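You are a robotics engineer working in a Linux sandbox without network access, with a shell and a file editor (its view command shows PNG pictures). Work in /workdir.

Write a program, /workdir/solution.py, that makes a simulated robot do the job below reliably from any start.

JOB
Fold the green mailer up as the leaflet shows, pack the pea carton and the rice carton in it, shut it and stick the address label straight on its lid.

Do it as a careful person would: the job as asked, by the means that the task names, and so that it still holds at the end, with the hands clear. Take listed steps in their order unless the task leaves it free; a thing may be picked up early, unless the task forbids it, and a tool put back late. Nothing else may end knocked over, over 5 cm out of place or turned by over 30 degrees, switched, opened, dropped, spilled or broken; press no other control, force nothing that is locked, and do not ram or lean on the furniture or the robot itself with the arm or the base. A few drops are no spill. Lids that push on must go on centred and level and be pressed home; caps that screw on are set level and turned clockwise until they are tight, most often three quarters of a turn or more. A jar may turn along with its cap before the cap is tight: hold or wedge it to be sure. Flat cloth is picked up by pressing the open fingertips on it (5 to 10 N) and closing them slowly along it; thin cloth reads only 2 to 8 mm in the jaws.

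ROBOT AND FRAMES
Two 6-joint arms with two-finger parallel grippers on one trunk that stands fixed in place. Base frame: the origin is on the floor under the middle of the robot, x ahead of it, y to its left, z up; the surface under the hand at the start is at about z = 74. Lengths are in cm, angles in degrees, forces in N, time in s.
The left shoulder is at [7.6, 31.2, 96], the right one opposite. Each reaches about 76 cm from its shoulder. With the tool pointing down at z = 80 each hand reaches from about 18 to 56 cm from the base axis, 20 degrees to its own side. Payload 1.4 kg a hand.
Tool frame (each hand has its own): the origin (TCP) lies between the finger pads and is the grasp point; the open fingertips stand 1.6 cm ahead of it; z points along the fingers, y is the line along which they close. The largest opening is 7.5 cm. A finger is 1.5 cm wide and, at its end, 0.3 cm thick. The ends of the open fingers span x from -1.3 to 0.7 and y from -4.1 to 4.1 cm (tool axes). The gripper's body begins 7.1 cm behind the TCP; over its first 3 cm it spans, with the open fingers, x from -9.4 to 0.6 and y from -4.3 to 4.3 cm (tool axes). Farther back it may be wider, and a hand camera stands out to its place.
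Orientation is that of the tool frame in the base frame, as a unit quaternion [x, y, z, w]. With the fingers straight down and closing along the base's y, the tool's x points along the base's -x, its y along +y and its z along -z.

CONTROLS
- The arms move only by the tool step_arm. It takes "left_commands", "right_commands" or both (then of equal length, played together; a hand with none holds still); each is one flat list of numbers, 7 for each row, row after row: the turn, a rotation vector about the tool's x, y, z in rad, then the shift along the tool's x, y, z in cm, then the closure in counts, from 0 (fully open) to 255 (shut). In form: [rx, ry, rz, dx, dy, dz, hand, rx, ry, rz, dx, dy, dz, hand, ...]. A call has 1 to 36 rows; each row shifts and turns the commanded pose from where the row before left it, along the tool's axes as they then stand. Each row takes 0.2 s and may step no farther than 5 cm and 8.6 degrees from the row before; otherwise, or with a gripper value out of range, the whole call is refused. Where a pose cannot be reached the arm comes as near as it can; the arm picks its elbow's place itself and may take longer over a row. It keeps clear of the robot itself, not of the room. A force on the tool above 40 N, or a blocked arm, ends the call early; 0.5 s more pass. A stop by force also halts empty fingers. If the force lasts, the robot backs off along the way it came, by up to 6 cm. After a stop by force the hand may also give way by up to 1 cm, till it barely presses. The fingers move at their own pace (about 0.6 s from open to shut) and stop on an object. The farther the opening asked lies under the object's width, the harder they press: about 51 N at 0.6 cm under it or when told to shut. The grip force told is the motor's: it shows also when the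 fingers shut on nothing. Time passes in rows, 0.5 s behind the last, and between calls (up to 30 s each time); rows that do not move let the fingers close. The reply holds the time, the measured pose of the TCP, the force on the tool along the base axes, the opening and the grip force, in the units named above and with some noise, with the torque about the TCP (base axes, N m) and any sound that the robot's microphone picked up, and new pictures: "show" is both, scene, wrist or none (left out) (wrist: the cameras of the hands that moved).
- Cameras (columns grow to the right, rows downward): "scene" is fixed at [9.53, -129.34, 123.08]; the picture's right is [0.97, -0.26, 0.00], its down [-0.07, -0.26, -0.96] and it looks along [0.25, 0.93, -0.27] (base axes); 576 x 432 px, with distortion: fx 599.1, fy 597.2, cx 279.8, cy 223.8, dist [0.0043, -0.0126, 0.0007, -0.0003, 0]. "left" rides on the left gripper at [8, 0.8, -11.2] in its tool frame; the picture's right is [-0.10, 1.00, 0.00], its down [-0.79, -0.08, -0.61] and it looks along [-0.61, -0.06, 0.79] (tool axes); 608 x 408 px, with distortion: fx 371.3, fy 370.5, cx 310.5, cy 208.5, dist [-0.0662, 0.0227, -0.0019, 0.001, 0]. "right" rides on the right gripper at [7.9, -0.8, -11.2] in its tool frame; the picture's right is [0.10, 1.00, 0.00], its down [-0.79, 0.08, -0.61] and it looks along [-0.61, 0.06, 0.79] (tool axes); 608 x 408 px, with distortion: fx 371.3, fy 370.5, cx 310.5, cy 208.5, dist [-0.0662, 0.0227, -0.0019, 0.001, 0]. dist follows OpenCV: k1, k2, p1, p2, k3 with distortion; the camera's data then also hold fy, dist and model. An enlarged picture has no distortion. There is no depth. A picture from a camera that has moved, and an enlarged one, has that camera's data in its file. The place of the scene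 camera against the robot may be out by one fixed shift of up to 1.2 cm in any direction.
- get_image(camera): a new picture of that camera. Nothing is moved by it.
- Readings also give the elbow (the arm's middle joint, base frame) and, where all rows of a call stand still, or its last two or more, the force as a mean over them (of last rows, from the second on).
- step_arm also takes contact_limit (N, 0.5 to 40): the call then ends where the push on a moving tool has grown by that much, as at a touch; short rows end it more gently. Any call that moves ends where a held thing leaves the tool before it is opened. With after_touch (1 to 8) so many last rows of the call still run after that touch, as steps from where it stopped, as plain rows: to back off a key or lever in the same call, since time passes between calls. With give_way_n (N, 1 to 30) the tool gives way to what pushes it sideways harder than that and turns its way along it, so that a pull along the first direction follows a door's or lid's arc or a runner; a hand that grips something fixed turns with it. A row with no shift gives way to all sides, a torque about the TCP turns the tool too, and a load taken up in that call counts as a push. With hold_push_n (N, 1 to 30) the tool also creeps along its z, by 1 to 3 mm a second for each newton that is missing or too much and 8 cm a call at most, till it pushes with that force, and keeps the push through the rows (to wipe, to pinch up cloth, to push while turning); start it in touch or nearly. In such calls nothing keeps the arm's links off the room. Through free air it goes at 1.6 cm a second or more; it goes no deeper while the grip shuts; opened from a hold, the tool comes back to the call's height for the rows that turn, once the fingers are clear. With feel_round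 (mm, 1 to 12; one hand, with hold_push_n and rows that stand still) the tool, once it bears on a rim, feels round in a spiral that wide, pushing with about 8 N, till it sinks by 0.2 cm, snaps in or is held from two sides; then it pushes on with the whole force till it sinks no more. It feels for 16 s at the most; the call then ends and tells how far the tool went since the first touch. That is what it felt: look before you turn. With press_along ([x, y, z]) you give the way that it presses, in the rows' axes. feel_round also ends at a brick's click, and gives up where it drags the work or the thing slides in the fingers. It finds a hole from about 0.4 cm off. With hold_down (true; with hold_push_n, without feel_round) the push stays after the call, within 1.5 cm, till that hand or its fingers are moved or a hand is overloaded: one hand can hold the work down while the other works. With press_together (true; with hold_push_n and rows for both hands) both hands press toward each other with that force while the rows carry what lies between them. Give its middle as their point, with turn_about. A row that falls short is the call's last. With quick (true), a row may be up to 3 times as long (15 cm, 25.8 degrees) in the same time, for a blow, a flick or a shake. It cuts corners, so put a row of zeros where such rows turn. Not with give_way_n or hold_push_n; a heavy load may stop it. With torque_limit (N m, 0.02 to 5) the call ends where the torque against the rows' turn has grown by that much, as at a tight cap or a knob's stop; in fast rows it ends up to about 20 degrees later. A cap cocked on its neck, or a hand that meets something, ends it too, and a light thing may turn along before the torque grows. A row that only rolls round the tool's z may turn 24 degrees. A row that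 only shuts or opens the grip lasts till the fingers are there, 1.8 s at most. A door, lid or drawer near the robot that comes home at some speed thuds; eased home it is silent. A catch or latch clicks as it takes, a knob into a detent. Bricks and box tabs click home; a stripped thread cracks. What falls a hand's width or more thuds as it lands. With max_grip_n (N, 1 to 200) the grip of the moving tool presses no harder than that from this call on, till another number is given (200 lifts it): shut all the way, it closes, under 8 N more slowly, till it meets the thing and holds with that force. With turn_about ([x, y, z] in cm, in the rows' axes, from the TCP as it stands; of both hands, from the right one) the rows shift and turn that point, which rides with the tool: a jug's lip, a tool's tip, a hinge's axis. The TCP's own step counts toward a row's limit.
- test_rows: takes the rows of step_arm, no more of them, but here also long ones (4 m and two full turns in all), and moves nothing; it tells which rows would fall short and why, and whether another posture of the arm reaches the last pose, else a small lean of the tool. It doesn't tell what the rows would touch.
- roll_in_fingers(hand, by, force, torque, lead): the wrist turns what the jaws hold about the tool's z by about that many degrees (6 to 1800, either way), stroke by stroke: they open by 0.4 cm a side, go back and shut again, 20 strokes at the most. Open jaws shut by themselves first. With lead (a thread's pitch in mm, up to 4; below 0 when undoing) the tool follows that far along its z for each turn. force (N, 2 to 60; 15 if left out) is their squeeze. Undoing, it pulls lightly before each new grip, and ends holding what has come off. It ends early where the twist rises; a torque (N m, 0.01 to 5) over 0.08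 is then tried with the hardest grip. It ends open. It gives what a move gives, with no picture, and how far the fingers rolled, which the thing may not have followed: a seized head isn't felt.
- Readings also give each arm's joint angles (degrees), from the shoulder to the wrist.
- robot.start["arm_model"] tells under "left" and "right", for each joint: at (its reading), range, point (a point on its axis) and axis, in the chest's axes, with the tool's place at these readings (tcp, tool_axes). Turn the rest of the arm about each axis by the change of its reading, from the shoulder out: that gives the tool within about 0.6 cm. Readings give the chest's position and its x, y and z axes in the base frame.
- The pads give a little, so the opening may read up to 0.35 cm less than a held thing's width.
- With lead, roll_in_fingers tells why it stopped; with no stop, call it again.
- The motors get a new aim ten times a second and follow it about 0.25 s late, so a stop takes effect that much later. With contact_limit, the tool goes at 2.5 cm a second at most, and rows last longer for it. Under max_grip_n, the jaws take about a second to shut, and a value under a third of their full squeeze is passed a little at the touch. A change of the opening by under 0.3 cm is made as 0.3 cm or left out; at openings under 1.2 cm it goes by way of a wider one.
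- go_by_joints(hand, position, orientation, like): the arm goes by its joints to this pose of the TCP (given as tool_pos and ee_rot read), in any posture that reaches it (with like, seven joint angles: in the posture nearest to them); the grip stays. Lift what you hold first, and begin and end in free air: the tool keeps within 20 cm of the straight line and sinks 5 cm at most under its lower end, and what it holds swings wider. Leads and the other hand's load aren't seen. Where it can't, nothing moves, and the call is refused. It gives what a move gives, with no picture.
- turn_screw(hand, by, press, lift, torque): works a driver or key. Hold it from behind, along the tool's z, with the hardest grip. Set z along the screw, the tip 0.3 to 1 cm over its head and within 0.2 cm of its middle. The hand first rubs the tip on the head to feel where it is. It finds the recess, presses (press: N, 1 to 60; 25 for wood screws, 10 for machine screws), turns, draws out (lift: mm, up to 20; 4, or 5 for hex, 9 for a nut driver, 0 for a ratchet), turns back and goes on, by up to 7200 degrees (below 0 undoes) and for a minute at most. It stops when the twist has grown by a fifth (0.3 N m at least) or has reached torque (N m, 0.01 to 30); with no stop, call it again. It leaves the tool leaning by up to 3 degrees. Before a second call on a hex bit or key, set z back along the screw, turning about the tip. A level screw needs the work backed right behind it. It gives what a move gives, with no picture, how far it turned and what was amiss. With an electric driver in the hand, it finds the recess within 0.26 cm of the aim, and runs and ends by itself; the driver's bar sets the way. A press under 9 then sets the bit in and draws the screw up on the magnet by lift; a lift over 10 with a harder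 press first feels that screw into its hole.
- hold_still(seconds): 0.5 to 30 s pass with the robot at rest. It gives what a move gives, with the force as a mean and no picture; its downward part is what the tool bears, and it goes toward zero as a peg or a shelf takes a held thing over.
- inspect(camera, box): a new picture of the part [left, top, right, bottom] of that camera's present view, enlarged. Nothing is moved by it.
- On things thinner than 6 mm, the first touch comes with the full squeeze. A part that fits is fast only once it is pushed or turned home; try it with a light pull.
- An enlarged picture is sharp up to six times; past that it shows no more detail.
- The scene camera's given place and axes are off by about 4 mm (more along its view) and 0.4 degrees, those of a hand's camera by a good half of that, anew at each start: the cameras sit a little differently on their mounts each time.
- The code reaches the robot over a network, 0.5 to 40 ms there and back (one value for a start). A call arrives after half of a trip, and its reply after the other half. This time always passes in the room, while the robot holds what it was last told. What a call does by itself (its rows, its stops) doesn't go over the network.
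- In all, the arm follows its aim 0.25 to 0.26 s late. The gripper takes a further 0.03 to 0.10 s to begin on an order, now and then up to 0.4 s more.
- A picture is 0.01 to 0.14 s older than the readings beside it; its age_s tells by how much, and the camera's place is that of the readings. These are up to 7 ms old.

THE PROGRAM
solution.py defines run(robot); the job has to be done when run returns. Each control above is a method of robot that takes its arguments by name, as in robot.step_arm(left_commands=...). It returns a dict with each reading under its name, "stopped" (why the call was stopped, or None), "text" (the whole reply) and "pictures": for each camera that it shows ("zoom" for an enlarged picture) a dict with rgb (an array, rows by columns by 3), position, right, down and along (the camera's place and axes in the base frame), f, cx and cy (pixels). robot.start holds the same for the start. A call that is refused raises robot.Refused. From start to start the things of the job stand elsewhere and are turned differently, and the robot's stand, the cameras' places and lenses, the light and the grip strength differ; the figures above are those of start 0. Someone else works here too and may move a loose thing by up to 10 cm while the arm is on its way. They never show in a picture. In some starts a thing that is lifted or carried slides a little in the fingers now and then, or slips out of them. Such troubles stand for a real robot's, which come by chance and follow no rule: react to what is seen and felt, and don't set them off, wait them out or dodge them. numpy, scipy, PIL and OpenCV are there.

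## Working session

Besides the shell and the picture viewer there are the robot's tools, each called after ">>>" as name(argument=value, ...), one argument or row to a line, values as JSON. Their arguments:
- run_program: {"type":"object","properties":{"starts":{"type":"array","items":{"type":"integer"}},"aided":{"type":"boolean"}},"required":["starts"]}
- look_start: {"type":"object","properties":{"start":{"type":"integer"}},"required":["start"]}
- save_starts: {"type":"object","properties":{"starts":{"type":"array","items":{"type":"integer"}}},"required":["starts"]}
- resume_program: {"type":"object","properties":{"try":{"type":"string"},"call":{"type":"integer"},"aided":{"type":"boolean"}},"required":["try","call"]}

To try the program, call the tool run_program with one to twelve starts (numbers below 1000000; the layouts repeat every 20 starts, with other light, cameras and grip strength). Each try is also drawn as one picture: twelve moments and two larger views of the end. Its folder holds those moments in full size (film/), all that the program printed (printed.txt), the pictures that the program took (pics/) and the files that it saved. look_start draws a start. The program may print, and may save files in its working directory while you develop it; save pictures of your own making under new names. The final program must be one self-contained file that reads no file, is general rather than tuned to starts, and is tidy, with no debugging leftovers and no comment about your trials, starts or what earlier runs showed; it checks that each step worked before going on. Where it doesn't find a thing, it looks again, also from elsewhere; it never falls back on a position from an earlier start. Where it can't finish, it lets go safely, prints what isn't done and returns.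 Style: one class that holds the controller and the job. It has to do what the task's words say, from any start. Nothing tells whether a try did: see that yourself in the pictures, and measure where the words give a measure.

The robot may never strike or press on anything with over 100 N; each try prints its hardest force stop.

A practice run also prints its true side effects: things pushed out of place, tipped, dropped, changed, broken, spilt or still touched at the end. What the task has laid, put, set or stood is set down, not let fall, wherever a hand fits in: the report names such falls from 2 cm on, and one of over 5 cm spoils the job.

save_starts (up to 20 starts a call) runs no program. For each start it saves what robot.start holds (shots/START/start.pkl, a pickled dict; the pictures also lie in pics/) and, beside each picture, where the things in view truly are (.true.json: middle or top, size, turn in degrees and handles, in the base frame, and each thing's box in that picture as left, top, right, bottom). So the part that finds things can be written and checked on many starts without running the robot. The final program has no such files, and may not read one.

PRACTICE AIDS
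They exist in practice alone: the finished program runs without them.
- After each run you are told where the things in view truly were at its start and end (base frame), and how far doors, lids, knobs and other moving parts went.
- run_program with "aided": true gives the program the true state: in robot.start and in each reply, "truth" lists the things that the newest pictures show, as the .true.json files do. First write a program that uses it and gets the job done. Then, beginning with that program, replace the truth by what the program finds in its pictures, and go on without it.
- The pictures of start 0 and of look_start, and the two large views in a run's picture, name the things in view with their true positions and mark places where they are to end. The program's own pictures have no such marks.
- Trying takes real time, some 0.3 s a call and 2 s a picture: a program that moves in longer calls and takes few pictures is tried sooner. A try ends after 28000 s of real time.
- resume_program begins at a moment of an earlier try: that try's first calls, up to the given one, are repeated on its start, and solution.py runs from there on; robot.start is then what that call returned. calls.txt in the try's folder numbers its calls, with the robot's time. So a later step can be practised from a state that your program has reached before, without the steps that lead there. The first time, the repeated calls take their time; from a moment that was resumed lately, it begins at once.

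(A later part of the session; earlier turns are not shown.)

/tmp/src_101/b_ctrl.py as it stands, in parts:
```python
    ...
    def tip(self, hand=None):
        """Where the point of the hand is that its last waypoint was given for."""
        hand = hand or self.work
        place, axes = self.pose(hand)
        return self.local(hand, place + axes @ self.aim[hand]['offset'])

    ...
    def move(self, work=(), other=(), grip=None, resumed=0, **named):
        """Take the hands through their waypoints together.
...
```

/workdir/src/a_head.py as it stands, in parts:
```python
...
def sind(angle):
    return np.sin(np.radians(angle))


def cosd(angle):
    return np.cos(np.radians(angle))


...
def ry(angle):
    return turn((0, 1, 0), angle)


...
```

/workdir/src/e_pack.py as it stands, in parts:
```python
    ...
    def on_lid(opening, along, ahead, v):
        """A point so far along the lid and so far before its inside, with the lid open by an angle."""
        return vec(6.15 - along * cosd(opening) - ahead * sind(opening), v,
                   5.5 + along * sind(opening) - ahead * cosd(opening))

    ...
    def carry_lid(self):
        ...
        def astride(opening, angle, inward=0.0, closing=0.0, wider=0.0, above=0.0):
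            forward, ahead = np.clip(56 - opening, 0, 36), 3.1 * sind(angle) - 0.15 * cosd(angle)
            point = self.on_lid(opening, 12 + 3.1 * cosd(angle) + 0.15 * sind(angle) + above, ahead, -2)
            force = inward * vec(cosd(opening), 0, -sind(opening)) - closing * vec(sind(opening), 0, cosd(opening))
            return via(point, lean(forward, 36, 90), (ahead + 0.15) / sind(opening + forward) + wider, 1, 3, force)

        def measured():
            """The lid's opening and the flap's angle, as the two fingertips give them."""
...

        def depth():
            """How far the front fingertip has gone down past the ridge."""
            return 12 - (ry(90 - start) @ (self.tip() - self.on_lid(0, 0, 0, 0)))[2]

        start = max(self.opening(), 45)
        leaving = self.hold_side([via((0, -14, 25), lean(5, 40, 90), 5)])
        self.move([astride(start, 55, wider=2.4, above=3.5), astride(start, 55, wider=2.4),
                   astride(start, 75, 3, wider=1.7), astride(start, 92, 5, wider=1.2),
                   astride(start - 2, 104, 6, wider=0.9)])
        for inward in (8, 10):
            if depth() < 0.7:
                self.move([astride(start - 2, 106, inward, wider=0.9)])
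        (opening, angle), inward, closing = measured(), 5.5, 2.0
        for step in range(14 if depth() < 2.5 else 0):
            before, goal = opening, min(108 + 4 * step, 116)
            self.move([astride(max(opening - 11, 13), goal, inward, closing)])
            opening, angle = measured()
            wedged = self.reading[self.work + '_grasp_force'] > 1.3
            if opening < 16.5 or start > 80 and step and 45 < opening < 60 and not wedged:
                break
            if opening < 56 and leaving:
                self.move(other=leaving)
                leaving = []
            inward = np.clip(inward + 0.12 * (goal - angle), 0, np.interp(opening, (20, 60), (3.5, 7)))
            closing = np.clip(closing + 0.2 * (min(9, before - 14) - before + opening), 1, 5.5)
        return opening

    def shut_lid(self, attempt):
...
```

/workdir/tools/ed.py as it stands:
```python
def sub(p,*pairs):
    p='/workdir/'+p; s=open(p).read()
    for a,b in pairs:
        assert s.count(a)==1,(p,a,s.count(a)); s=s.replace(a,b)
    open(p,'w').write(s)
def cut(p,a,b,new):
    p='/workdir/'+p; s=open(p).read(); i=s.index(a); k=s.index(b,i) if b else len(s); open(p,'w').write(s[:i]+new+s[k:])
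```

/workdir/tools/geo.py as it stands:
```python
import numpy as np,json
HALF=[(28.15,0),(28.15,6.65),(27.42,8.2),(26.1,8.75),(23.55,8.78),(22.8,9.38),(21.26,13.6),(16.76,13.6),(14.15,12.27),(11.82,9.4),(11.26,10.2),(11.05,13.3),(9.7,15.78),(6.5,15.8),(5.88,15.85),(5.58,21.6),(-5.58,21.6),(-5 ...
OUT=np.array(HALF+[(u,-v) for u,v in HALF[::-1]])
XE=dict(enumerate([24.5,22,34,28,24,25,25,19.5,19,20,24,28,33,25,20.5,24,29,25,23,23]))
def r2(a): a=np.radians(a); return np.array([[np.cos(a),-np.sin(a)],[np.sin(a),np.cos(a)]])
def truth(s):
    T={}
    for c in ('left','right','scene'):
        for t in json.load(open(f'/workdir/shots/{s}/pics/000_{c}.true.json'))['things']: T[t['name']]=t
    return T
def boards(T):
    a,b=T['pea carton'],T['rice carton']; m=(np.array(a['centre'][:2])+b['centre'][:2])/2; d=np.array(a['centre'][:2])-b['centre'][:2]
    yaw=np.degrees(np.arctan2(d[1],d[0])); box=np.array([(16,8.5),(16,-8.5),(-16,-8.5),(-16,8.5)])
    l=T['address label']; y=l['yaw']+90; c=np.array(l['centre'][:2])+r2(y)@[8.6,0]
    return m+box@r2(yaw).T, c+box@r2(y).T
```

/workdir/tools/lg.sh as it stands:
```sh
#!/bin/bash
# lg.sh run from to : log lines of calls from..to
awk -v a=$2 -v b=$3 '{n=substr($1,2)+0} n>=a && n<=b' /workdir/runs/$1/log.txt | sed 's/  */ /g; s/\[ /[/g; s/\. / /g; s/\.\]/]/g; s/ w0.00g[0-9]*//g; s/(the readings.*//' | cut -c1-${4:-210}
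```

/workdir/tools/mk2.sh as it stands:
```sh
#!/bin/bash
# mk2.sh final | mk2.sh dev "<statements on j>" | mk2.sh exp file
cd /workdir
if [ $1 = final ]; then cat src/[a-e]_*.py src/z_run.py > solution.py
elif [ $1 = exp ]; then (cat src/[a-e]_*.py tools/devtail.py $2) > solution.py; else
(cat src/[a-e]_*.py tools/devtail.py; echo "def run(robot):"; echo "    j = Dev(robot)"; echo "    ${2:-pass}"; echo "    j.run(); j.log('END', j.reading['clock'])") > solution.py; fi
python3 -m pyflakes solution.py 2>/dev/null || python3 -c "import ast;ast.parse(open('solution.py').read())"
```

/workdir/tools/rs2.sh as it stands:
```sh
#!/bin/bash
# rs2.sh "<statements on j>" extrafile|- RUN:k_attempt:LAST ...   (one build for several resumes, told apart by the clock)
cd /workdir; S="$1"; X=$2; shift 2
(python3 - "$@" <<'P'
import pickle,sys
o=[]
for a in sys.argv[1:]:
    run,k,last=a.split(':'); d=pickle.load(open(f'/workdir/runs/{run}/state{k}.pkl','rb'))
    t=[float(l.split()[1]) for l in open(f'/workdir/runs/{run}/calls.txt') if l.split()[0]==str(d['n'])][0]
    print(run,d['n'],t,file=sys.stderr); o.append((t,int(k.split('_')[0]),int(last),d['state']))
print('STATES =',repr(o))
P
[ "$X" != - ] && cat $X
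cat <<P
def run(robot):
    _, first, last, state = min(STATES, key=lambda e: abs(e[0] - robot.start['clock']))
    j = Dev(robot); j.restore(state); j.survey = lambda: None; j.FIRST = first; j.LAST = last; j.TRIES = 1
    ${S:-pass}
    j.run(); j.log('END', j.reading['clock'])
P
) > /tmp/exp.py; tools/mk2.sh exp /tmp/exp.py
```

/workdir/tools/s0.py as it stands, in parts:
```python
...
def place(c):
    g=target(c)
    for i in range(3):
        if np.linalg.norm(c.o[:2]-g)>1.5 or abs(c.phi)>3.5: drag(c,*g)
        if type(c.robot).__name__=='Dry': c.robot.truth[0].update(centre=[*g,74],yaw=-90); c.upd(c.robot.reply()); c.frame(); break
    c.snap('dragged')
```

```bash
cd /workdir; tools/lg.sh 109_start118 5 58 190 | grep -v "park\|see_wings\|hold_carton"; echo; tools/lg.sh 108_start106 32 54 170 | grep -v "LOOK\|park"
```

```text
[5] hold_side L[-4.9 -12.4 9 ] d[0.1 0.1 0 ] F[-1 1 2] a0 R[-10.1 -13.9 19.2] d[-0.1 0.1 0.2] F[2 1 1] a0 >> x=46.8 y=-4.5 yaw=-12 rG=93 rt=90 lG=90 lt=87 rw=90 tf=50 lw=90 lid=53 fw=91 bw=9
[6] hold_side.press L[-5 -9 7.3] d[-0 0.2 -0.3] F[9 -2 -2] a0 
[7] hold_side.press L[-5.1 -9.2 5.4] d[-0.1 -0 -0.2] F[-1 1 12] a0 
[8] lift_lid R[10 0.2 17.1] d[-0.2 0.2 -0.2] F[-6 -3 0] a1 >> lid=-19 li=92
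[10] lift_lid R[-10 -17.9 18.9] d[0 0.1 -0.1] F[-2 -1 -2] a0 >> lid=-5
[11] lift_lid L[-5 -16 15.9] d[0 0 -0.1] F[-4 3 -1] a0 
[15] LOOK True err 0.15 0.09 -1.0 lid=-7 tf=59 b=0 || true fw=91? bw=89? lid=-5? tf=48 lfe=90 lw=90 lt=87 li=92 lG=90 rbe=90 rw=90 rt=90 ri=89 rG=93 | 46.8 -4.4 -12
[19] pull_box L[-8.6 -2.1 3.3] d[0 -0.1 0.1] F[2 -1 7] a1 >> x=41.6 y=-4.0 yaw=-5 pea [41.3, -7.4, 75.7]174.0/0 rice[41.5, 0.6, 75.7]175.0/0
[20] pull_box L[-8.3 -2.3 12.5] d[0.2 -0.2 -0.1] F[1 0 -4] a0 
[24] LOOK True err 0.07 0.25 0.4 lid=-6 tf=65 b=0 || true fw=91? bw=89? lid=-5? tf=48 lbe=90? lfe=90 lw=90 lt=87 li=92 lG=90 rbe=90? rfe=90 rw=90 rt=90 ri=89 rG=92 | 41.6 -4.0 -5
[26] LOOK True err -0.27 0.38 0.1 lid=-16 lG=85 rG=89 b=0 || true fw=91 bw=89? lid=-5 tf=48 lbe=90? lfe=90? lw=90 lt=87 li=92 lG=90 rbe=90? rfe=90 rw=90? rt=90 ri=89 rG=92 | 41.6 -4.0 -5
[31] crease_flap L[4.3 -6.2 19.6] d[0.3 0 0.4] F[-2 -2 1] w0.20g55 a1 >> tf=55
[32] crease_flap L[9.7 -6.5 16.6] d[0.3 -0.3 0.1] F[-6 0 10] w0.20g54 a1 >> tf=106 lid=-26 bw=86
[34] crease_flap L[3.1 -6.2 19.3] d[0.1 0 0.4] F[3 -1 -1] w0.20g55 a1 >> tf=56 lid=3 bw=90
[35] crease_flap L[3.4 -12.2 19.1] d[0 0 0.1] F[6 2 -2] w2.99g0 a0 
[36] crease_flap R[-2.1 -3.5 12.7] d[0.2 0 0.1] F[0 0 -2] a0 
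[40] LOOK True err 0.13 0.18 -0.2 tf=63 lid=2 b=0 || true fw=90? bw=90? lid=3? tf=57 lbe=90? lfe=90 lw=90 lt=87 li=92 lG=90 rbe=90 rfe=90 rw=90 rt=90 ri=89 rG=92 | 41.6 -4.0 -5
[41] hold_side L[0.1 -14.1 24.9] d[0.1 -0.1 -0.1] F[-4 0 -2] w4.99g0 a0 R[-5 -12.4 9.1] d[0 0.1 0.1] F[0 -1 3] a0 
[42] hold_side.press R[-5.1 -9.2 7.7] d[-0.1 0 0.1] F[-1 0 2] a0 
[43] hold_side.press R[-5.1 -9.3 5.2] d[-0.1 -0.1 -0.4] F[-2 0 12] a1 
[44] carry_lid L[0.9 -2.3 16.3] d[-1.8 -0.3 -0.5] F[2 1 7] w4.12g1 a4 >> tf=103 lid=20
[45] carry_lid L[-2.9 -2.3 13.6] d[-2.7 -0.3 -1.6] F[3 2 4] w3.31g1 a7 >> tf=93 lid=43
[46] carry_lid R[-4.9 -15.9 16.1] d[0.1 0.1 0.1] F[-1 0 -2] a0 >> x=42.9 yaw=-7 tf=80 pea [42.6, -7.3, 75.7]171.0/0 rice[42.9, 0.6, 75.7]173.0/0
[47] carry_lid L[-3.4 -2.9 9.7] d[0.6 -0.9 -0.8] F[2 2 2] w3.62g1 a2 >> x=43.9 yaw=-10 lid=62 pea [43.4, -7.3, 75.7]169.0/0 rice[44.1, 0.6, 75.7]170.0/0
[48] carry_lid L[-3.4 -3 8 ] d[1.3 -1 -0.1] F[3 2 1] w3.62g0 a3 >> x=44.6 yaw=-13 lid=68 rice[45.0, 0.5, 75.7]168.0/0
[49] carry_lid L[-3.8 -2.9 6.9] d[1.1 -0.9 0 ] F[0 -1 3] w3.64g1 a3 >> tf=75 lid=72
[50] carry_lid L[-4.2 -2.9 5.2] d[0.8 -0.9 -0.1] F[1 -1 4] w3.92g0 a3 >> tf=69 lid=80
[51] shut_lid R[-3 -6.7 6.9] d[-0.5 -0.4 -0.6] F[-5 -2 3] a1 >> tf=62
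[52] shut_lid L[-4 -25 16.8] d[-0 0 -0.2] F[-6 -1 -2] w7.51g0 a0 
[53] shut_lid R[-3.1 -6.9 5.8] d[-0.6 -0.6 0.2] F[-2 -4 25] a3 >> tf=34 lid=87
[54] shut_lid R[-3.2 -6.8 12.9] d[-0 0.1 0.2] F[0 -1 -3] a1 >> tf=50 lid=52
[58] LOOK True err 0.05 0.17 -0.2 lid=54 tf=49 b=0 || true fw=91 bw=91? lid=52 tf=51 lbe=90 lfe=90 lw=90 lt=87 li=92 lG=90 rbe=90? rfe=90? rw=90 rt=90 ri=89? rG=92 | 44.7 -4.2 -12
[58] FAILED shut_lid fw=91 bw=91? lid=52 tf=51 lbe=90 lfe=90 lw=90 lt=87 li=92 lG=90 rbe=90? rfe=90? rw=90 rt=90 ri=89? rG=92 | 44.7 -4.2 -12

[32] hold_side L[0 -14.1 25 ] d[0 -0.1 -0 ] F[-1 1 -1] w5.17g0 a0 R[-4.9 -12.5 9 ] d[0.1 -0 -0 ] F[-1 -1 2] a0 
[33] hold_side.press R[-4.9 -9.2 7.7] d[0.1 0 0.1] F[0 0 1] a0 
[34] hold_side.press R[-5 -9.2 5.2] d[0 -0 -0.4] F[0 0 12] a1 
[35] carry_lid L[2.2 -2.1 16.2] d[-0.5 -0.1 -0.6] F[3 1 5] w4.01g0 a2 >> tf=116 lid=3
[36] STOP stopped in row 3 (left hand): the held thing left the tool; the commanded pose is now the measured one
[37] move R[-4.9 -9.3 5.2] d[0.1 -0.1 -0.4] F[-2 2 12] a0 >> tf=121 lid=11
[38] move L[0.5 -2.1 15 ] d[-0.6 -0.1 -0.8] F[2 0 5] w3.06g2 a2 
[38] carry_lid L[0.5 -2.1 15 ] d[-0.6 -0.1 -0.8] F[2 0 5] w3.06g2 a2 
[39] carry_lid L[-0.5 -2.2 14.1] d[1 -0.2 0.1] F[4 3 6] w3.37g2 a2 >> tf=127 lid=20
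[40] carry_lid L[-1 -2.1 13.3] d[1 -0.1 0.2] F[3 1 4] w3.40g2 a3 >> lid=24
[41] carry_lid L[-1.7 -2.1 12.5] d[0.9 -0.1 0.1] F[3 1 5] w3.50g3 a2 >> tf=132 lid=30
[42] carry_lid L[-2.5 -2.1 11.6] d[0.7 -0.1 0.1] F[4 1 4] w3.54g3 a2 >> lid=37
[43] carry_lid R[-5 -15.8 15.9] d[-0 0.2 -0.1] F[1 0 -2] a2 
[44] carry_lid L[-3.8 -2.2 10 ] d[0.1 -0.2 -0.3] F[2 1 4] w3.54g4 a1 >> lid=50
[45] carry_lid L[-4.5 -2.3 7.9] d[0.2 -0.3 -0.2] F[2 2 4] w3.50g3 a1 >> lid=63
[46] carry_lid L[-4.3 -2.4 5.9] d[0.7 -0.4 0 ] F[-1 -1 5] w3.64g4 a2 >> x=41.3 tf=126 lid=74 pea [41.2, -4.5, 75.7]178.0/0 rice[41.2, 3.2, 75.7]179.0/0
[47] carry_lid L[-4.4 -2.4 5.3] d[0.6 -0.4 0.2] F[-2 -1 6] w4.01g1 a2 >> tf=121
[48] shut_lid R[-2.7 -6.7 7.4] d[-0.2 -0.4 -0.1] F[-2 -2 8] a2 >> lid=79
[49] shut_lid L[-4 -25 17] d[0 0 -0] F[-1 2 0] w7.51g0 a0 
[50] shut_lid R[-3.2 -7.3 5.2] d[-0.7 -1 -0.4] F[-3 -3 24] a4 >> tf=88 lid=91
[51] shut_lid R[-3.3 -7 12.3] d[-0.2 0.3 -0.3] F[1 -1 -2] a1 
```

```bash
cd /workdir; for f in runs/101_start*/log.txt runs/09[0-9]_*/log.txt runs/10[02-5]_*/log.txt; do awk -v f=$f '/STEP 14/{s=1;c=0;next} s&&/carry_lid [LR]\[/&&!/hold/{c++; if(c<=3&&!($0~/ 2[45]\.?[0-9]?\]/)) {l=$0; gsub(/  */," ",l); sub(/pea.*/,"",l); print substr(f,6,12), l}}' $f; done | sed 's/\[ /[/g; s/carry_lid //' | cut -c1-120 | head -70
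```

```text
101_start100 [302] L[2. -2.4 15.9] d[-0.3 -0.4 -0.7] F[0 1 4] w4.00g0 a1 R[-3.7 -25. 17.2] d[0.3 -0. 0.2] F[2 0 0] w7.50
101_start100 [304] L[0.7 -2.3 14.8] d[-0.1 -0.3 -1. ] F[4 1 6] w3.10g4 a1 
101_start100 [305] L[-0.2 -2.3 14.1] d[1.1 -0.3 0. ] F[4 2 4] w3.29g4 a3 >> lid=16
101_start103 [296] L[-4.1 -25. 16.7] d[-0.1 -0. -0.3] F[3 2 1] w7.51g0 a0 R[2.2 -1.9 16.3] d[-0.3 0.1 -0.4] F[4 0 5] w4.
101_start103 [297] R[0.8 -1.9 15.3] d[-0.3 0.1 -0.6] F[2 0 3] w3.04g4 a1 >> tf=123 lid=11
101_start103 [298] R[-0.2 -2. 14.4] d[1. 0. 0.2] F[5 1 5] w3.36g1 a2 >> lid=16
101_start104 [301] L[-3.8 -24.9 17.2] d[0.2 0.1 0.2] F[2 2 0] w7.49g0 a0 R[3.3 -2.1 17.1] d[0. -0.1 0.2] F[3 -1 8] w4.02
101_start104 [302] R[0.3 -2.2 15.5] d[-1.7 -0.2 -0.8] F[4 1 6] w3.16g1 a5 >> tf=114 lid=16
101_start104 [303] R[-0.5 -2.2 13.9] d[1.1 -0.2 0. ] F[2 1 6] w3.47g0 a2 >> tf=126
101_start107 [328] L[-4. -24.8 17.1] d[-0. 0.2 0.1] F[2 0 1] w7.49g0 a0 R[2.3 -1.9 16.4] d[-0.5 0.1 -0.4] F[4 0 6] w4.08
101_start107 [329] R[0.5 -1.9 15.3] d[-0.6 0.1 -0.6] F[1 1 5] w3.04g3 a1 >> lid=13 tf=117
101_start107 [330] R[-0.4 -1.9 14.3] d[1. 0.1 0.3] F[3 0 5] w3.35g1 a3 >> lid=18 tf=122
101_start110 [301] L[2.9 -2. 16.4] d[-0.3 0. -0.5] F[2 0 5] w4.11g0 a1 R[-3.8 -25. 17.1] d[0.2 -0. 0.1] F[3 1 -1] w7.47g
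101_start110 [302] L[1.2 -2. 15.5] d[-0.5 0. -0.7] F[4 0 4] w3.06g3 a2 >> lid=9 tf=122
101_start110 [303] L[0.3 -2. 14.7] d[1.1 0. 0.2] F[2 1 5] w3.12g1 a2 >> bw=92 lid=14 tf=126
101_start111 [307] L[-4.1 -25.1 17.1] d[-0.1 -0.1 0.1] F[2 2 1] w7.50g0 a0 R[2. -2.1 16.3] d[-0.6 -0.1 -0.4] F[2 0 7] w4
101_start111 [308] R[0.7 -2.1 15.3] d[-0.1 -0.1 -0.5] F[3 2 5] w3.25g3 a1 >> bw=92 tf=119
101_start111 [309] R[0.1 -2.1 14.3] d[1.2 -0.1 0.1] F[1 0 5] w3.30g1 a3 >> tf=127 lid=16
101_start113 [315] L[2.8 -2.2 17. ] d[-0. -0.2 0.2] F[6 3 8] w4.08g0 a1 R[-3.9 -25.2 17. ] d[0.1 -0.2 -0. ] F[3 1 1] w7.
101_start113 [316] L[0.7 -2.2 15.5] d[-0.9 -0.2 -0.6] F[8 4 6] w3.19g2 a3 >> tf=118 lid=12
101_start113 [317] L[0.1 -2.2 14.4] d[1.3 -0.2 0.1] F[4 2 6] w3.24g1 a2 >> tf=128
101_start115 [310] L[-4.1 -24.9 17.1] d[-0.1 0.1 0.1] F[3 2 1] w7.50g0 a1 R[2.4 -2.2 16.6] d[-0.6 -0.2 -0.2] F[2 1 6] w4
101_start115 [311] R[0.5 -2.1 15.8] d[-0.7 -0.1 -0.2] F[5 1 6] w3.26g3 a2 >> lid=12
101_start115 [312] R[-0.2 -2.2 14.3] d[1. -0.2 0.1] F[3 0 5] w3.29g2 a2 >> tf=126 lid=17
101_start117 [301] L[2.4 -2. 16.5] d[-0.2 -0. -0.2] F[3 1 6] w4.06g0 a1 R[-4.1 -25.1 16.8] d[-0.1 -0.1 -0.2] F[1 1 1] w7
101_start117 [303] L[0.6 -2.1 15.1] d[-0.6 -0.1 -0.8] F[-3 -1 5] w3.30g4 a2 
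101_start117 [304] L[-0.2 -2. 14.2] d[1. -0. 0.1] F[7 2 6] w3.40g2 a2 >> tf=125 lid=18
101_start118 [329] L[3.7 -2.2 17.7] d[0.3 -0.2 0.7] F[-2 -2 8] w4.09g0 a1 R[-3.8 -25. 17. ] d[0.2 -0. 0. ] F[3 1 0] w7.5
101_start118 [330] L[0.2 -2.2 16.4] d[-2.1 -0.2 -0. ] F[6 2 8] w3.13g1 a5 >> lid=21
101_start118 [331] L[-2. -2.7 12.8] d[-0.6 -0.7 -1.1] F[0 0 3] w3.44g1 a3 >> x=42.3 yaw=-5 lid=45 tf=86 
101_start118 [358] L[-3.7 -25.2 17.2] d[0.3 -0.2 0.2] F[-3 0 -1] w7.47g0 a1 R[-2.2 -3. 10.4] d[2. -1. -0.6] F[-1 0 3] w4
101_start118 [359] R[-2.9 -3.2 10.2] d[0.7 -1.2 -1.4] F[-5 -2 0] w3.82g0 a3 
101_start118 [362] R[-3.8 -2.9 7.2] d[1.3 -0.9 0.3] F[0 -2 4] w3.82g0 a3 >> x=51.8 yaw=4 lid=78 tf=59 
101_start118 [384] L[-3.7 -25.1 17.2] d[0.3 -0.1 0.2] F[-5 -1 0] w7.49g0 a0 R[-1.7 -3. 10.4] d[2.6 -1. -0.6] F[9 2 0] w4
101_start118 [385] R[-2.4 -3. 10.6] d[0.9 -1. -1.6] F[-9 -2 -1] w3.74g0 a2 
101_start118 [386] R[-3.4 -2.5 9.3] d[0.9 -0.5 -0.5] F[2 0 0] w3.74g0 a1 >> lid=72
105_start118 [16] L[-3.8 -25.1 16.9] d[0.2 -0.1 -0.1] F[-4 1 -1] w7.51g0 a1 R[2.3 -3.2 14. ] d[-0.4 -1.2 -2.8] F[7 2 0] 
105_start118 [18] R[1.3 -3.1 14.1] d[0.2 -1.1 -1.9] F[8 1 3] w3.19g3 a3 
105_start118 [19] R[0.1 -2.8 14. ] d[0.9 -0.8 -0.5] F[7 1 3] w3.22g6 a3 >> x=45.0 y=-3.5 
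105_start118 [43] L[0.3 -2.5 14.9] d[-0.7 -0.5 -1.2] F[2 1 4] w4.09g0 a3 R[-3.8 -24.9 17. ] d[0.2 0.1 0. ] F[-2 0 0] w7.
105_start118 [44] L[-1.5 -2.6 12.8] d[-0.6 -0.6 -1.8] F[7 2 3] w3.44g1 a3 >> y=-3.9 tf=74 lid=48
105_start118 [45] L[-2.8 -2.7 10.9] d[0.6 -0.7 -0.8] F[9 1 1] w3.73g0 a2 >> lid=57
```

```bash
cd /workdir; cat > /tmp/e1.py <<'E'
import sys; sys.path.insert(0,'tools')
from ed import *
sub('src/e_pack.py',
("""        def depth():
            \"\"\"How far the front fingertip has gone down past the ridge.\"\"\"
            return 12 - (ry(90 - start) @ (self.tip() - self.on_lid(0, 0, 0, 0)))[2]
""","""        def from_hinge():
            \"\"\"How far the front fingertip is from the lid's hinge, and the opening that goes with its place.\"\"\"
            u, _, z = self.tip() - self.on_lid(0, 0, 0, 0)
            return np.hypot(u, z), np.degrees(np.arctan2(z, -u)) + 15
"""),
("""        for inward in (8, 10):
            if depth() < 0.7:
                self.move([astride(start - 2, 106, inward, wider=0.9)])
        (opening, angle), inward, closing = measured(), 5.5, 2.0
        for step in range(14 if depth() < 2.5 else 0):
""","""        for inward in (7.5, 9, 11):
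            radius, opening = from_hinge()
            if radius > 11.65:
                self.move([astride(opening, 110, inward, -0.27 * inward, wider=0.9)])
        (opening, angle), inward = measured(), 5.5
        # A hinge that was folded before gives way by itself and needs no push at first.
        closing = np.interp(start - opening, (2, 12), (2, -1))
        for step in range(14 if from_hinge()[0] > 10.3 else 0):
"""),
("""            closing = np.clip(closing + 0.2 * (min(9, before - 14) - before + opening), 1, 5.5)
""","""            closing = np.clip(closing + 0.2 * (min(9, before - 14) - before + opening),
                              np.interp(opening, (40, 60), (1, -1.5)), 5.5)
"""))
E
python3 /tmp/e1.py; tools/rs2.sh "j.TRIES=1; j.TRACE=True; exec('if first==14: j.succeeds=(lambda f: lambda s,a,n: f(s,a,n+1))(j.succeeds)')" - 101_start106:12_0:14 101_start118:14_1:14
```

```text
101_start106 264 598.0
101_start118 346 741.7
```

>>> resume_program(
  try="101_start118",
  call=346,
  aided=true,
)

```text
start 118: the program ran to its end; ended at 876 s after 68 calls; force stops 0; side effects: none; picture: runs/110_start118/film.png
truly, at the start (base frame, cm): green mailer middle [36.2, 0.7, 74.1], turned -134.0 degrees; pea carton middle [40.9, 46.4, 76.3], turned 170.0 degrees; green mailer inside top [36.5, 0.5, 74.3], turned -134.0 degrees; rice carton middle [38.4, 35.7, 76.3], turned 163.0 degrees; address label middle [31.6, -37.1, 82.4], turned -79.0 degrees; label feeder middle [35.2, -36.4, 78.6], turned -79.0 degrees; green mailer left front ear middle [38.9, 15.9, 74.1], turned to -0.0 degrees (shut 90.0, open 0.0); parcel label board middle [40.1, -35.4, 75.9], turned -79.0 degrees; green mailer front wall middle [29.9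, 6.9, 74.1], turned to 0.0 degrees (shut 90.0, open 0.0); green mailer left outer wall middle [45.3, 10.1, 74.1], turned to 0.0 degrees (shut 90.0, open 0.0); green mailer left wall top middle [47.4, 12.2, 74.1], turned to 0.0 degrees (shut 90.0, open 0.0); green mailer left inner wall middle [49.4, 14.3, 74.1], turned to 0.0 degrees (shut 90.0, open 0.0); parcel goods board middle [39.6, 41.1, 75.9], turned 167.0 degrees; green mailer right lid wing middle [41.1, -19.5, 74.1], turned to 0.0 degrees (shut 90.0, open 0.0); green mailer left back ear middle [51.3, 3.8, 74.1], turned to 0.0 degrees (shut 90.0, open 0.0); green mailer right front ear middle [21.1, -2.3, 74.1], turned to -0.0 degrees (shut 90.0, open 0.0)
truly, at the end (base frame, cm): green mailer middle [46.5, -4.0, 74.1], turned -96.0 degrees; pea carton middle [46.1, -7.4, 75.7], turned 172.0 degrees; rice carton middle [45.8, 0.6, 75.7], turned 174.0 degrees; address label middle [31.6, -37.1, 82.4], turned -79.0 degrees; green mailer left lid wing middle [47.5, 5.2, 81.7], turned to 88.7 degrees (shut 90.0, open 0.0); green mailer right lid wing middle [45.4, -13.0, 81.7], turned to 92.4 degrees (shut 90.0, open 0.0); green mailer left wall top middle [47.6, 6.0, 79.5], turned to 87.0 degrees (shut 90.0, open 0.0); green mailer right wall top middle [45.4, -13.9, 79.5], turned to 90.3 degrees (shut 90.0, open 0.0); green mailer left outer wall middle [47.6, 6.3, 76.8], turned to 89.5 degrees (shut 90.0, open 0.0); green mailer right outer wall middle [45.3, -14.3, 76.8], turned to 89.5 degrees (shut 90.0, open 0.0); green mailer tuck flap middle [40.9, -3.4, 86.0], turned to 55.6 degrees (shut 90.0, open 0.0); label feeder middle [35.2, -36.4, 78.6], turned -79.0 degrees; green mailer lid middle [47.8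, -4.1, 83.1], turned to 51.9 degrees (shut 90.0, open 0.0); parcel label board middle [40.1, -35.4, 75.9], turned -79.0 degrees; green mailer front wall middle [40.4, -3.3, 76.8], turned to 90.8 degrees (shut 90.0, open 0.0); green mailer back wall middle [52.5, -4.7, 76.8], turned to 90.9 degrees (shut 90.0, open 0.0)
truly, parts that move: green mailer left front ear turns from 90 (shut) to 0 (open) degrees: -0 at the start, -0 to 89.5 on the way, 89.5 at the end; green mailer front wall turns from 90 (shut) to 0 (open) degrees: 0 at the start, 0 to 91.5 on the way, 90.8 at the end; green mailer left outer wall turns from 90 (shut) to 0 (open) degrees: 0 at the start, 0 to 90.4 on the way, 89.5 at the end; green mailer left wall top turns from 90 (shut) to 0 (open) degrees: 0 at the start, 0 to 87.3 on the way, 87 at the end; green mailer left inner wall turns from 90 (shut) to 0 (open) degrees: 0 at the start, 0 to 92.2 on the way, 92.2 at the end; green mailer right lid wing turns from 90 (shut) to 0 (open) degrees: 0 at the start, 0 to 92.7 on the way, 92.4 at the end; green mailer left back ear turns from 90 (shut) to 0 (open) degrees: 0 at the start, 0 to 89.6 on the way, 89.6 at the end; green mailer right front ear turns from 90 (shut) to 0 (open) degrees: -0 at the start, -0 to 89.6 on the way, 89.5 at the end
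FAILED shut_lid 1 66
Not finished: the lid is not shut (the step failed each time); the steps after that are not done.
```

```bash
cd /workdir; tools/lg.sh 110_start118 43 70 150 | grep -v "park\|see_wings\|hold_carton\|LOOK"
```

```text
[43] hold_side.press R[-5 -9.4 5.2] d[0 -0.2 -0.4] F[-5 1 11] a1 
[44] carry_lid L[0.9 -2.4 16.1] d[-1.8 -0.4 -0.7] F[1 1 7] w4.12g2 a5 >> tf=107 lid=20
[45] carry_lid L[0.5 -2.5 15.5] d[-0.6 -0.5 -0.3] F[2 1 8] w4.14g2 a2 >> tf=117
[46] carry_lid L[-1.5 -2.4 14 ] d[-0.9 -0.4 -0.9] F[4 2 6] w3.40g2 a3 >> lid=35
[47] carry_lid L[-2.4 -2.4 12.4] d[0.6 -0.4 0.2] F[3 2 4] w3.73g2 a1 >> lid=42
[48] carry_lid R[-4.9 -16.1 16.1] d[0.1 -0.1 0.1] F[-3 1 -2] a0 >> x=45.4 yaw=-6 lid=38 pea [45.1, -7.2, 75.7]172.0/0 rice[44.6, 0.7, 75.7]174.0/0
[49] carry_lid L[-1.2 -2.3 11.6] d[2.3 -0.3 0.6] F[3 3 2] w3.65g1 a5 >> x=45.9 lid=43
[50] carry_lid L[-2.1 -2.4 11.3] d[0.9 -0.4 -0.5] F[-4 -2 2] w3.69g4 a2 >> tf=106 lid=47
[51] carry_lid L[-3.3 -2.3 10.1] d[0.5 -0.3 -0.4] F[3 2 1] w3.67g2 a1 >> tf=99 lid=56
[52] STOP stopped in row 3 (left hand): the held thing left the tool; the commanded pose is now the measured one
[53] move L[-4.3 -2.4 8.2] d[0.2 -0.4 -0.5] F[1 1 1] w3.65g1 a1 >> tf=88 lid=66
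[53] carry_lid L[-4.3 -2.4 8.2] d[0.2 -0.4 -0.5] F[1 1 1] w3.65g1 a1 
[54] carry_lid L[-4.6 -2.5 6.2] d[0.4 -0.5 -0 ] F[0 0 3] w3.64g1 a1 >> lid=75
[55] carry_lid L[-4.2 -2.4 5.5] d[0.8 -0.4 0.3] F[-2 1 4] w3.94g1 a2 >> x=46.4 y=-3.9 tf=83 pea [46.0, -7.3, 75.7]172.0/0 rice[45.7, 0.6, 75.7]173.0/0
[56] carry_lid L[-4.5 -2.3 5.2] d[0.5 -0.3 0 ] F[-2 -1 3] w3.94g1 a2 >> lid=79
[57] shut_lid R[-3 -6.6 7.1] d[-0.5 -0.3 -0.4] F[2 0 3] a2 >> tf=70
[58] shut_lid L[-3.9 -24.9 17.2] d[0.1 0.1 0.2] F[-7 0 -1] w7.51g0 a0 
[59] shut_lid R[-3 -6.8 5.8] d[-0.5 -0.5 0.2] F[-2 -3 21] a2 >> tf=38 lid=87
[60] shut_lid R[-3.1 -6.6 12.7] d[-0 0.2 0 ] F[1 0 -3] a1 >> tf=54 lid=54
[66] FAILED shut_lid fw=91 bw=91 lid=52 tf=56 lbe=90? lfe=90 lw=90 lt=87 li=92 lG=89 rbe=90? rfe=90? rw=90 rt=90 ri=89? rG=92 | 46.5 -4.0 -6
[67] retreat L[-7.4 -19.4 24.9] d[0.1 -0 -0 ] F[0 0 -1] w7.51g0 a0 R[-4.6 -19.3 24.6] d[0.1 0.2 -0 ] F[0 0 -3] w7.51g0 a0 
[68] END 876.1
```

```bash
cd /workdir; cat > /tmp/e1.py <<'E'
import sys; sys.path.insert(0,'tools')
from ed import *
sub('src/e_pack.py',
("""            if opening < 56 and leaving:
                self.move(other=leaving)
                leaving = []
            inward = np.clip(inward + 0.12 * (goal - angle), 0, np.interp(opening, (20, 60), (3.5, 7)))
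            closing = np.clip(closing + 0.2 * (min(9, before - 14) - before + opening),
                              np.interp(opening, (40, 60), (1, -1.5)), 5.5)
""","""            closing = np.clip(closing + 0.2 * (min(9, before - 14) - before + opening),
                              np.interp(opening, (40, 60), (1, -1.5)), 5.5)
            inward = np.clip(inward + 0.12 * (goal - angle), 0, np.interp(opening, (20, 60), (3.5, 7)))
            if opening < 47:
                # From here on the box is not held, and a harder push would slide it away.
                inward = min(inward, (1.8 + closing * sind(opening)) / cosd(opening))
                if leaving:
                    self.move([astride(opening, goal, inward, closing)], leaving)
                    leaving = []
"""))
E
python3 /tmp/e1.py; sed -n '/def move/,/def both/p' src/b_ctrl.py | head -60; tools/rs2.sh "j.TRIES=1; j.TRACE=True; exec('if first==14: j.succeeds=(lambda f: lambda s,a,n: f(s,a,n+1))(j.succeeds)')" - 101_start106:12_0:14 101_start118:14_1:14
```

```text
    def move(self, work=(), other=(), grip=None, resumed=0, **named):
        """Take the hands through their waypoints together.

        After a jolt a hand that holds the work presses again, a little less, and the move goes on more
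        slowly. Raises RuntimeError where that doesn't help.
        """
        named = {**named, **{hand: way for hand, way in ((self.work, work), (self.other, other)) if way}}
        ways = {hand: [self.in_base(hand, point) for point in way] for hand, way in named.items()}
        rows, leads_to = self.plan(ways)
        for first in range(0, len(leads_to), 36):
            order = {hand + '_commands': np.ravel(rows[hand][first:first + 36]).tolist() for hand in ways}
            self.reading = self.robot.step_arm(show='none', **order, **({'max_grip_n': grip} if grip else {}))
            self.heard += self.reading['text']
            stopped = self.reading['stopped']
            short = re.search(r'out of reach.*?row (\d+)', self.reading['text'])
            if not stopped and not short:
                continue
            holding = {hand: self.aim[hand] for hand in HANDS if hand not in ways}
            row = short if not stopped else re.search(r'row (\d+)', stopped)
            row = min(first + (int(row.group(1)) - 1 if row else 0), len(leads_to) - 1)
            for hand in ways:
                self.restart(hand)
                self.aim[hand]['width'] = 7.5 * (1 - rows[hand][row][6] / 255)
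            for hand in holding if stopped else ():
                self.restart(hand)
            if resumed > 2 or stopped and ('blocked' in stopped or 'left the tool' in stopped and self.carrying):
                raise RuntimeError(stopped or 'a pose is out of reach')
            for hand, aim in holding.items():
                if stopped and aim['force'].any():
                    self.move(resumed=resumed + 1, **{hand: [dict(aim, rows=5, force=0.85 * aim['force'])]})
            index = leads_to[row] + (not stopped)
            if index <= leads_to[-1]:
                rest = {hand: way[min(index, len(way) - 1):] for hand, way in ways.items()}
                self.move(grip=grip, resumed=resumed + 1,
                          **{hand: [dict(way[0], rows=way[0]['rows'] + 2)] + way[1:] for hand, way in rest.items()})
            return

    def is_free(self, hand, way):
        """Whether the robot finds that the arm can pass the waypoints without meeting itself."""
        rows, (place, axes) = [], self.sent[hand]
        for goal in (self.in_base(hand, point) for point in way):
            rows += [*rotvec(axes.T @ goal['axes']), *axes.T @ (goal['place'] - place), 0]
            place, axes = goal['place'], goal['axes']
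        return 'would meet' not in self.robot.test_rows(**{hand + '_commands': [float(x) for x in rows]})['text']

    def both(self, way):
101_start106 264 598.0
101_start118 346 741.7
```

>>> resume_program(
  try="101_start118",
  call=346,
  aided=true,
)

```text
start 118: the program ran to its end; ended at 869 s after 63 calls; force stops 0; side effects: none; picture: runs/111_start118/film.png
truly, at the start (base frame, cm): green mailer middle [36.2, 0.7, 74.1], turned -134.0 degrees; pea carton middle [40.9, 46.4, 76.3], turned 170.0 degrees; green mailer inside top [36.5, 0.5, 74.3], turned -134.0 degrees; rice carton middle [38.4, 35.7, 76.3], turned 163.0 degrees; address label middle [31.6, -37.1, 82.4], turned -79.0 degrees; label feeder middle [35.2, -36.4, 78.6], turned -79.0 degrees; green mailer left front ear middle [38.9, 15.9, 74.1], turned to -0.0 degrees (shut 90.0, open 0.0); parcel label board middle [40.1, -35.4, 75.9], turned -79.0 degrees; green mailer front wall middle [29.9, 6.9, 74.1], turned to 0.0 degrees (shut 90.0, open 0.0); green mailer left outer wall middle [45.3, 10.1, 74.1], turned to 0.0 degrees (shut 90.0, open 0.0); green mailer left wall top middle [47.4, 12.2, 74.1], turned to 0.0 degrees (shut 90.0, open 0.0); green mailer left inner wall middle [49.4, 14.3, 74.1], turned to 0.0 degrees (shut 90.0, open 0.0); parcel goods board middle [39.6, 41.1, 75.9], turned 167.0 degrees; green mailer right lid wing middle [41.1, -19.5, 74.1], turned to 0.0 degrees (shut 90.0, open 0.0); green mailer left back ear middle [51.3, 3.8, 74.1], turned to 0.0 degrees (shut 90.0, open 0.0); green mailer right front ear middle [21.1, -2.3, 74.1], turned to -0.0 degrees (shut 90.0, open 0.0)
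truly, at the end (base frame, cm): green mailer middle [42.2, -4.2, 74.1], turned -95.0 degrees; address label middle [31.6, -37.1, 82.4], turned -79.0 degrees; green mailer right wall top middle [41.3, -14.1, 79.5], turned to 90.1 degrees (shut 90.0, open 0.0); green mailer left wall top middle [43.2, 5.8, 79.5], turned to 86.9 degrees (shut 90.0, open 0.0); green mailer right outer wall middle [41.3, -14.5, 76.8], turned to 89.5 degrees (shut 90.0, open 0.0); green mailer right lid wing middle [41.3, -13.2, 77.3], turned to 92.5 degrees (shut 90.0, open 0.0); green mailer left outer wall middle [43.2, 6.1, 76.8], turned to 89.5 degrees (shut 90.0, open 0.0); green mailer right inner wall middle [41.3, -13.8, 76.8], turned to 89.1 degrees (shut 90.0, open 0.0); green mailer left lid wing middle [43.0, 5.0, 77.3], turned to 90.2 degrees (shut 90.0, open 0.0); green mailer left inner wall middle [43.1, 5.4, 76.9], turned to 92.3 degrees (shut 90.0, open 0.0); label feeder middle [35.2, -36.4, 78.6], turned -79.0 degrees; parcel label board middle [40.1, -35.4, 75.9], turned -79.0 degrees; green mailer lid middle [42.3, -4.2, 79.2], turned to 91.0 degrees (shut 90.0, open 0.0); green mailer front wall middle [36.1, -3.6, 76.8], turned to 89.2 degrees (shut 90.0, open 0.0); green mailer tuck flap middle [36.4, -3.6, 76.7], turned to 88.6 degrees (shut 90.0, open 0.0); green mailer back wall middle [48.3, -4.7, 76.8], turned to 91.2 degrees (shut 90.0, open 0.0)
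truly, parts that move: green mailer left front ear turns from 90 (shut) to 0 (open) degrees: -0 at the start, -0 to 89.5 on the way, 89.5 at the end; green mailer front wall turns from 90 (shut) to 0 (open) degrees: 0 at the start, 0 to 90.8 on the way, 89.2 at the end; green mailer left outer wall turns from 90 (shut) to 0 (open) degrees: 0 at the start, 0 to 90.5 on the way, 89.5 at the end; green mailer left wall top turns from 90 (shut) to 0 (open) degrees: 0 at the start, 0 to 87.3 on the way, 86.9 at the end; green mailer left inner wall turns from 90 (shut) to 0 (open) degrees: 0 at the start, 0 to 92.3 on the way, 92.3 at the end; green mailer right lid wing turns from 90 (shut) to 0 (open) degrees: 0 at the start, 0 to 92.7 on the way, 92.5 at the end; green mailer left back ear turns from 90 (shut) to 0 (open) degrees: 0 at the start, 0 to 89.5 on the way, 89.5 at the end; green mailer right front ear turns from 90 (shut) to 0 (open) degrees: -0 at the start, -0 to 89.8 on the way, 89.5 at the end
```

```bash
cd /workdir; tools/lg.sh 111_start118 44 70 150 | grep -v "park\|see_wings\|hold_carton\|LOOK"
```

```text
[44] carry_lid L[1 -2.4 16.2] d[-1.7 -0.4 -0.6] F[3 2 7] w4.12g1 a4 >> tf=106 lid=19
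[45] carry_lid L[0.7 -2.4 15.5] d[-0.5 -0.4 -0.3] F[0 1 7] w4.12g2 a1 >> tf=118
[46] carry_lid L[-1.3 -2.3 14 ] d[-0.8 -0.3 -1 ] F[1 1 3] w3.29g2 a3 >> lid=31
[47] carry_lid L[-1.9 -2.2 12.6] d[1.1 -0.2 0.3] F[1 2 4] w3.62g2 a2 >> tf=123 lid=35
[48] carry_lid L[-2.2 -2.2 11.9] d[1 -0.2 0.4] F[1 2 4] w3.64g1 a2 
[49] carry_lid L[-2.7 -2.1 11.2] d[0.9 -0.1 0.2] F[2 2 3] w3.64g2 a1 >> lid=43
[50] carry_lid L[-3.3 -2 10.3] d[0.7 -0 0.3] F[5 2 3] w3.65g3 a1 >> lid=48
[51] carry_lid L[-3.1 -2.1 10.8] d[0.5 -0.1 -0.1] F[-5 -2 4] w3.65g3 a1 R[-4.9 -15.9 15.9] d[0.1 0.1 -0.1] F[-2 3 -2] a0 >> bw=90
[52] carry_lid L[-4 -2.1 8.9] d[0.5 -0.1 -0 ] F[3 3 2] w3.65g3 a1 >> lid=57
[53] carry_lid L[-4.4 -2.1 7.6] d[0.5 -0.1 0.3] F[1 2 2] w3.64g2 a1 >> lid=64
[54] carry_lid L[-4.3 -2.1 6.2] d[0.7 -0.1 0.4] F[-1 0 5] w3.65g3 a1 >> x=42.2 lid=71 pea [42.1, -7.4, 75.7]174.0/0 rice[42.1, 0.5, 75.7]175.0/0
[55] carry_lid L[-4.5 -2.1 5.3] d[0.5 -0.1 0.2] F[-1 -1 4] w3.85g4 a2 >> tf=118 lid=76
[56] shut_lid R[-2.8 -6.4 7.6] d[-0.3 -0.1 0.1] F[-3 -1 7] a1 
[57] shut_lid L[-3.9 -25 17 ] d[0.1 0 -0 ] F[-3 0 0] w7.51g0 a0 
[58] shut_lid R[-3.5 -7.3 5.2] d[-1 -1 -0.4] F[-3 -2 21] a4 >> tf=89 lid=91
[59] shut_lid R[-3.6 -7 12.8] d[-0.1 0.2 0.1] F[1 -1 -4] a1 
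[63] DONE shut_lid fw=89 bw=91 lid=91 tf=89 lbe=90 lfe=90 lw=90 lt=87 li=92 lG=90 rbe=90? rfe=90? rw=90 rt=90 ri=89 rG=92 | 42.2 -4.2 -5
[63] END 869.3
```

```bash
cd /workdir; rm -rf /tmp/src_112; cp -r src /tmp/src_112; tools/mk2.sh dev "j.TRIES=4; j.TRACE=True"; timeout 200 python3 tools/dry2.py 12 | tail -3 | cut -c1-200
```

```text
 fold_side r/square_back:1227 right turn -8.2 deg
FAILED shut_lid 0 296
t 727 at 41.9 -3.0
```

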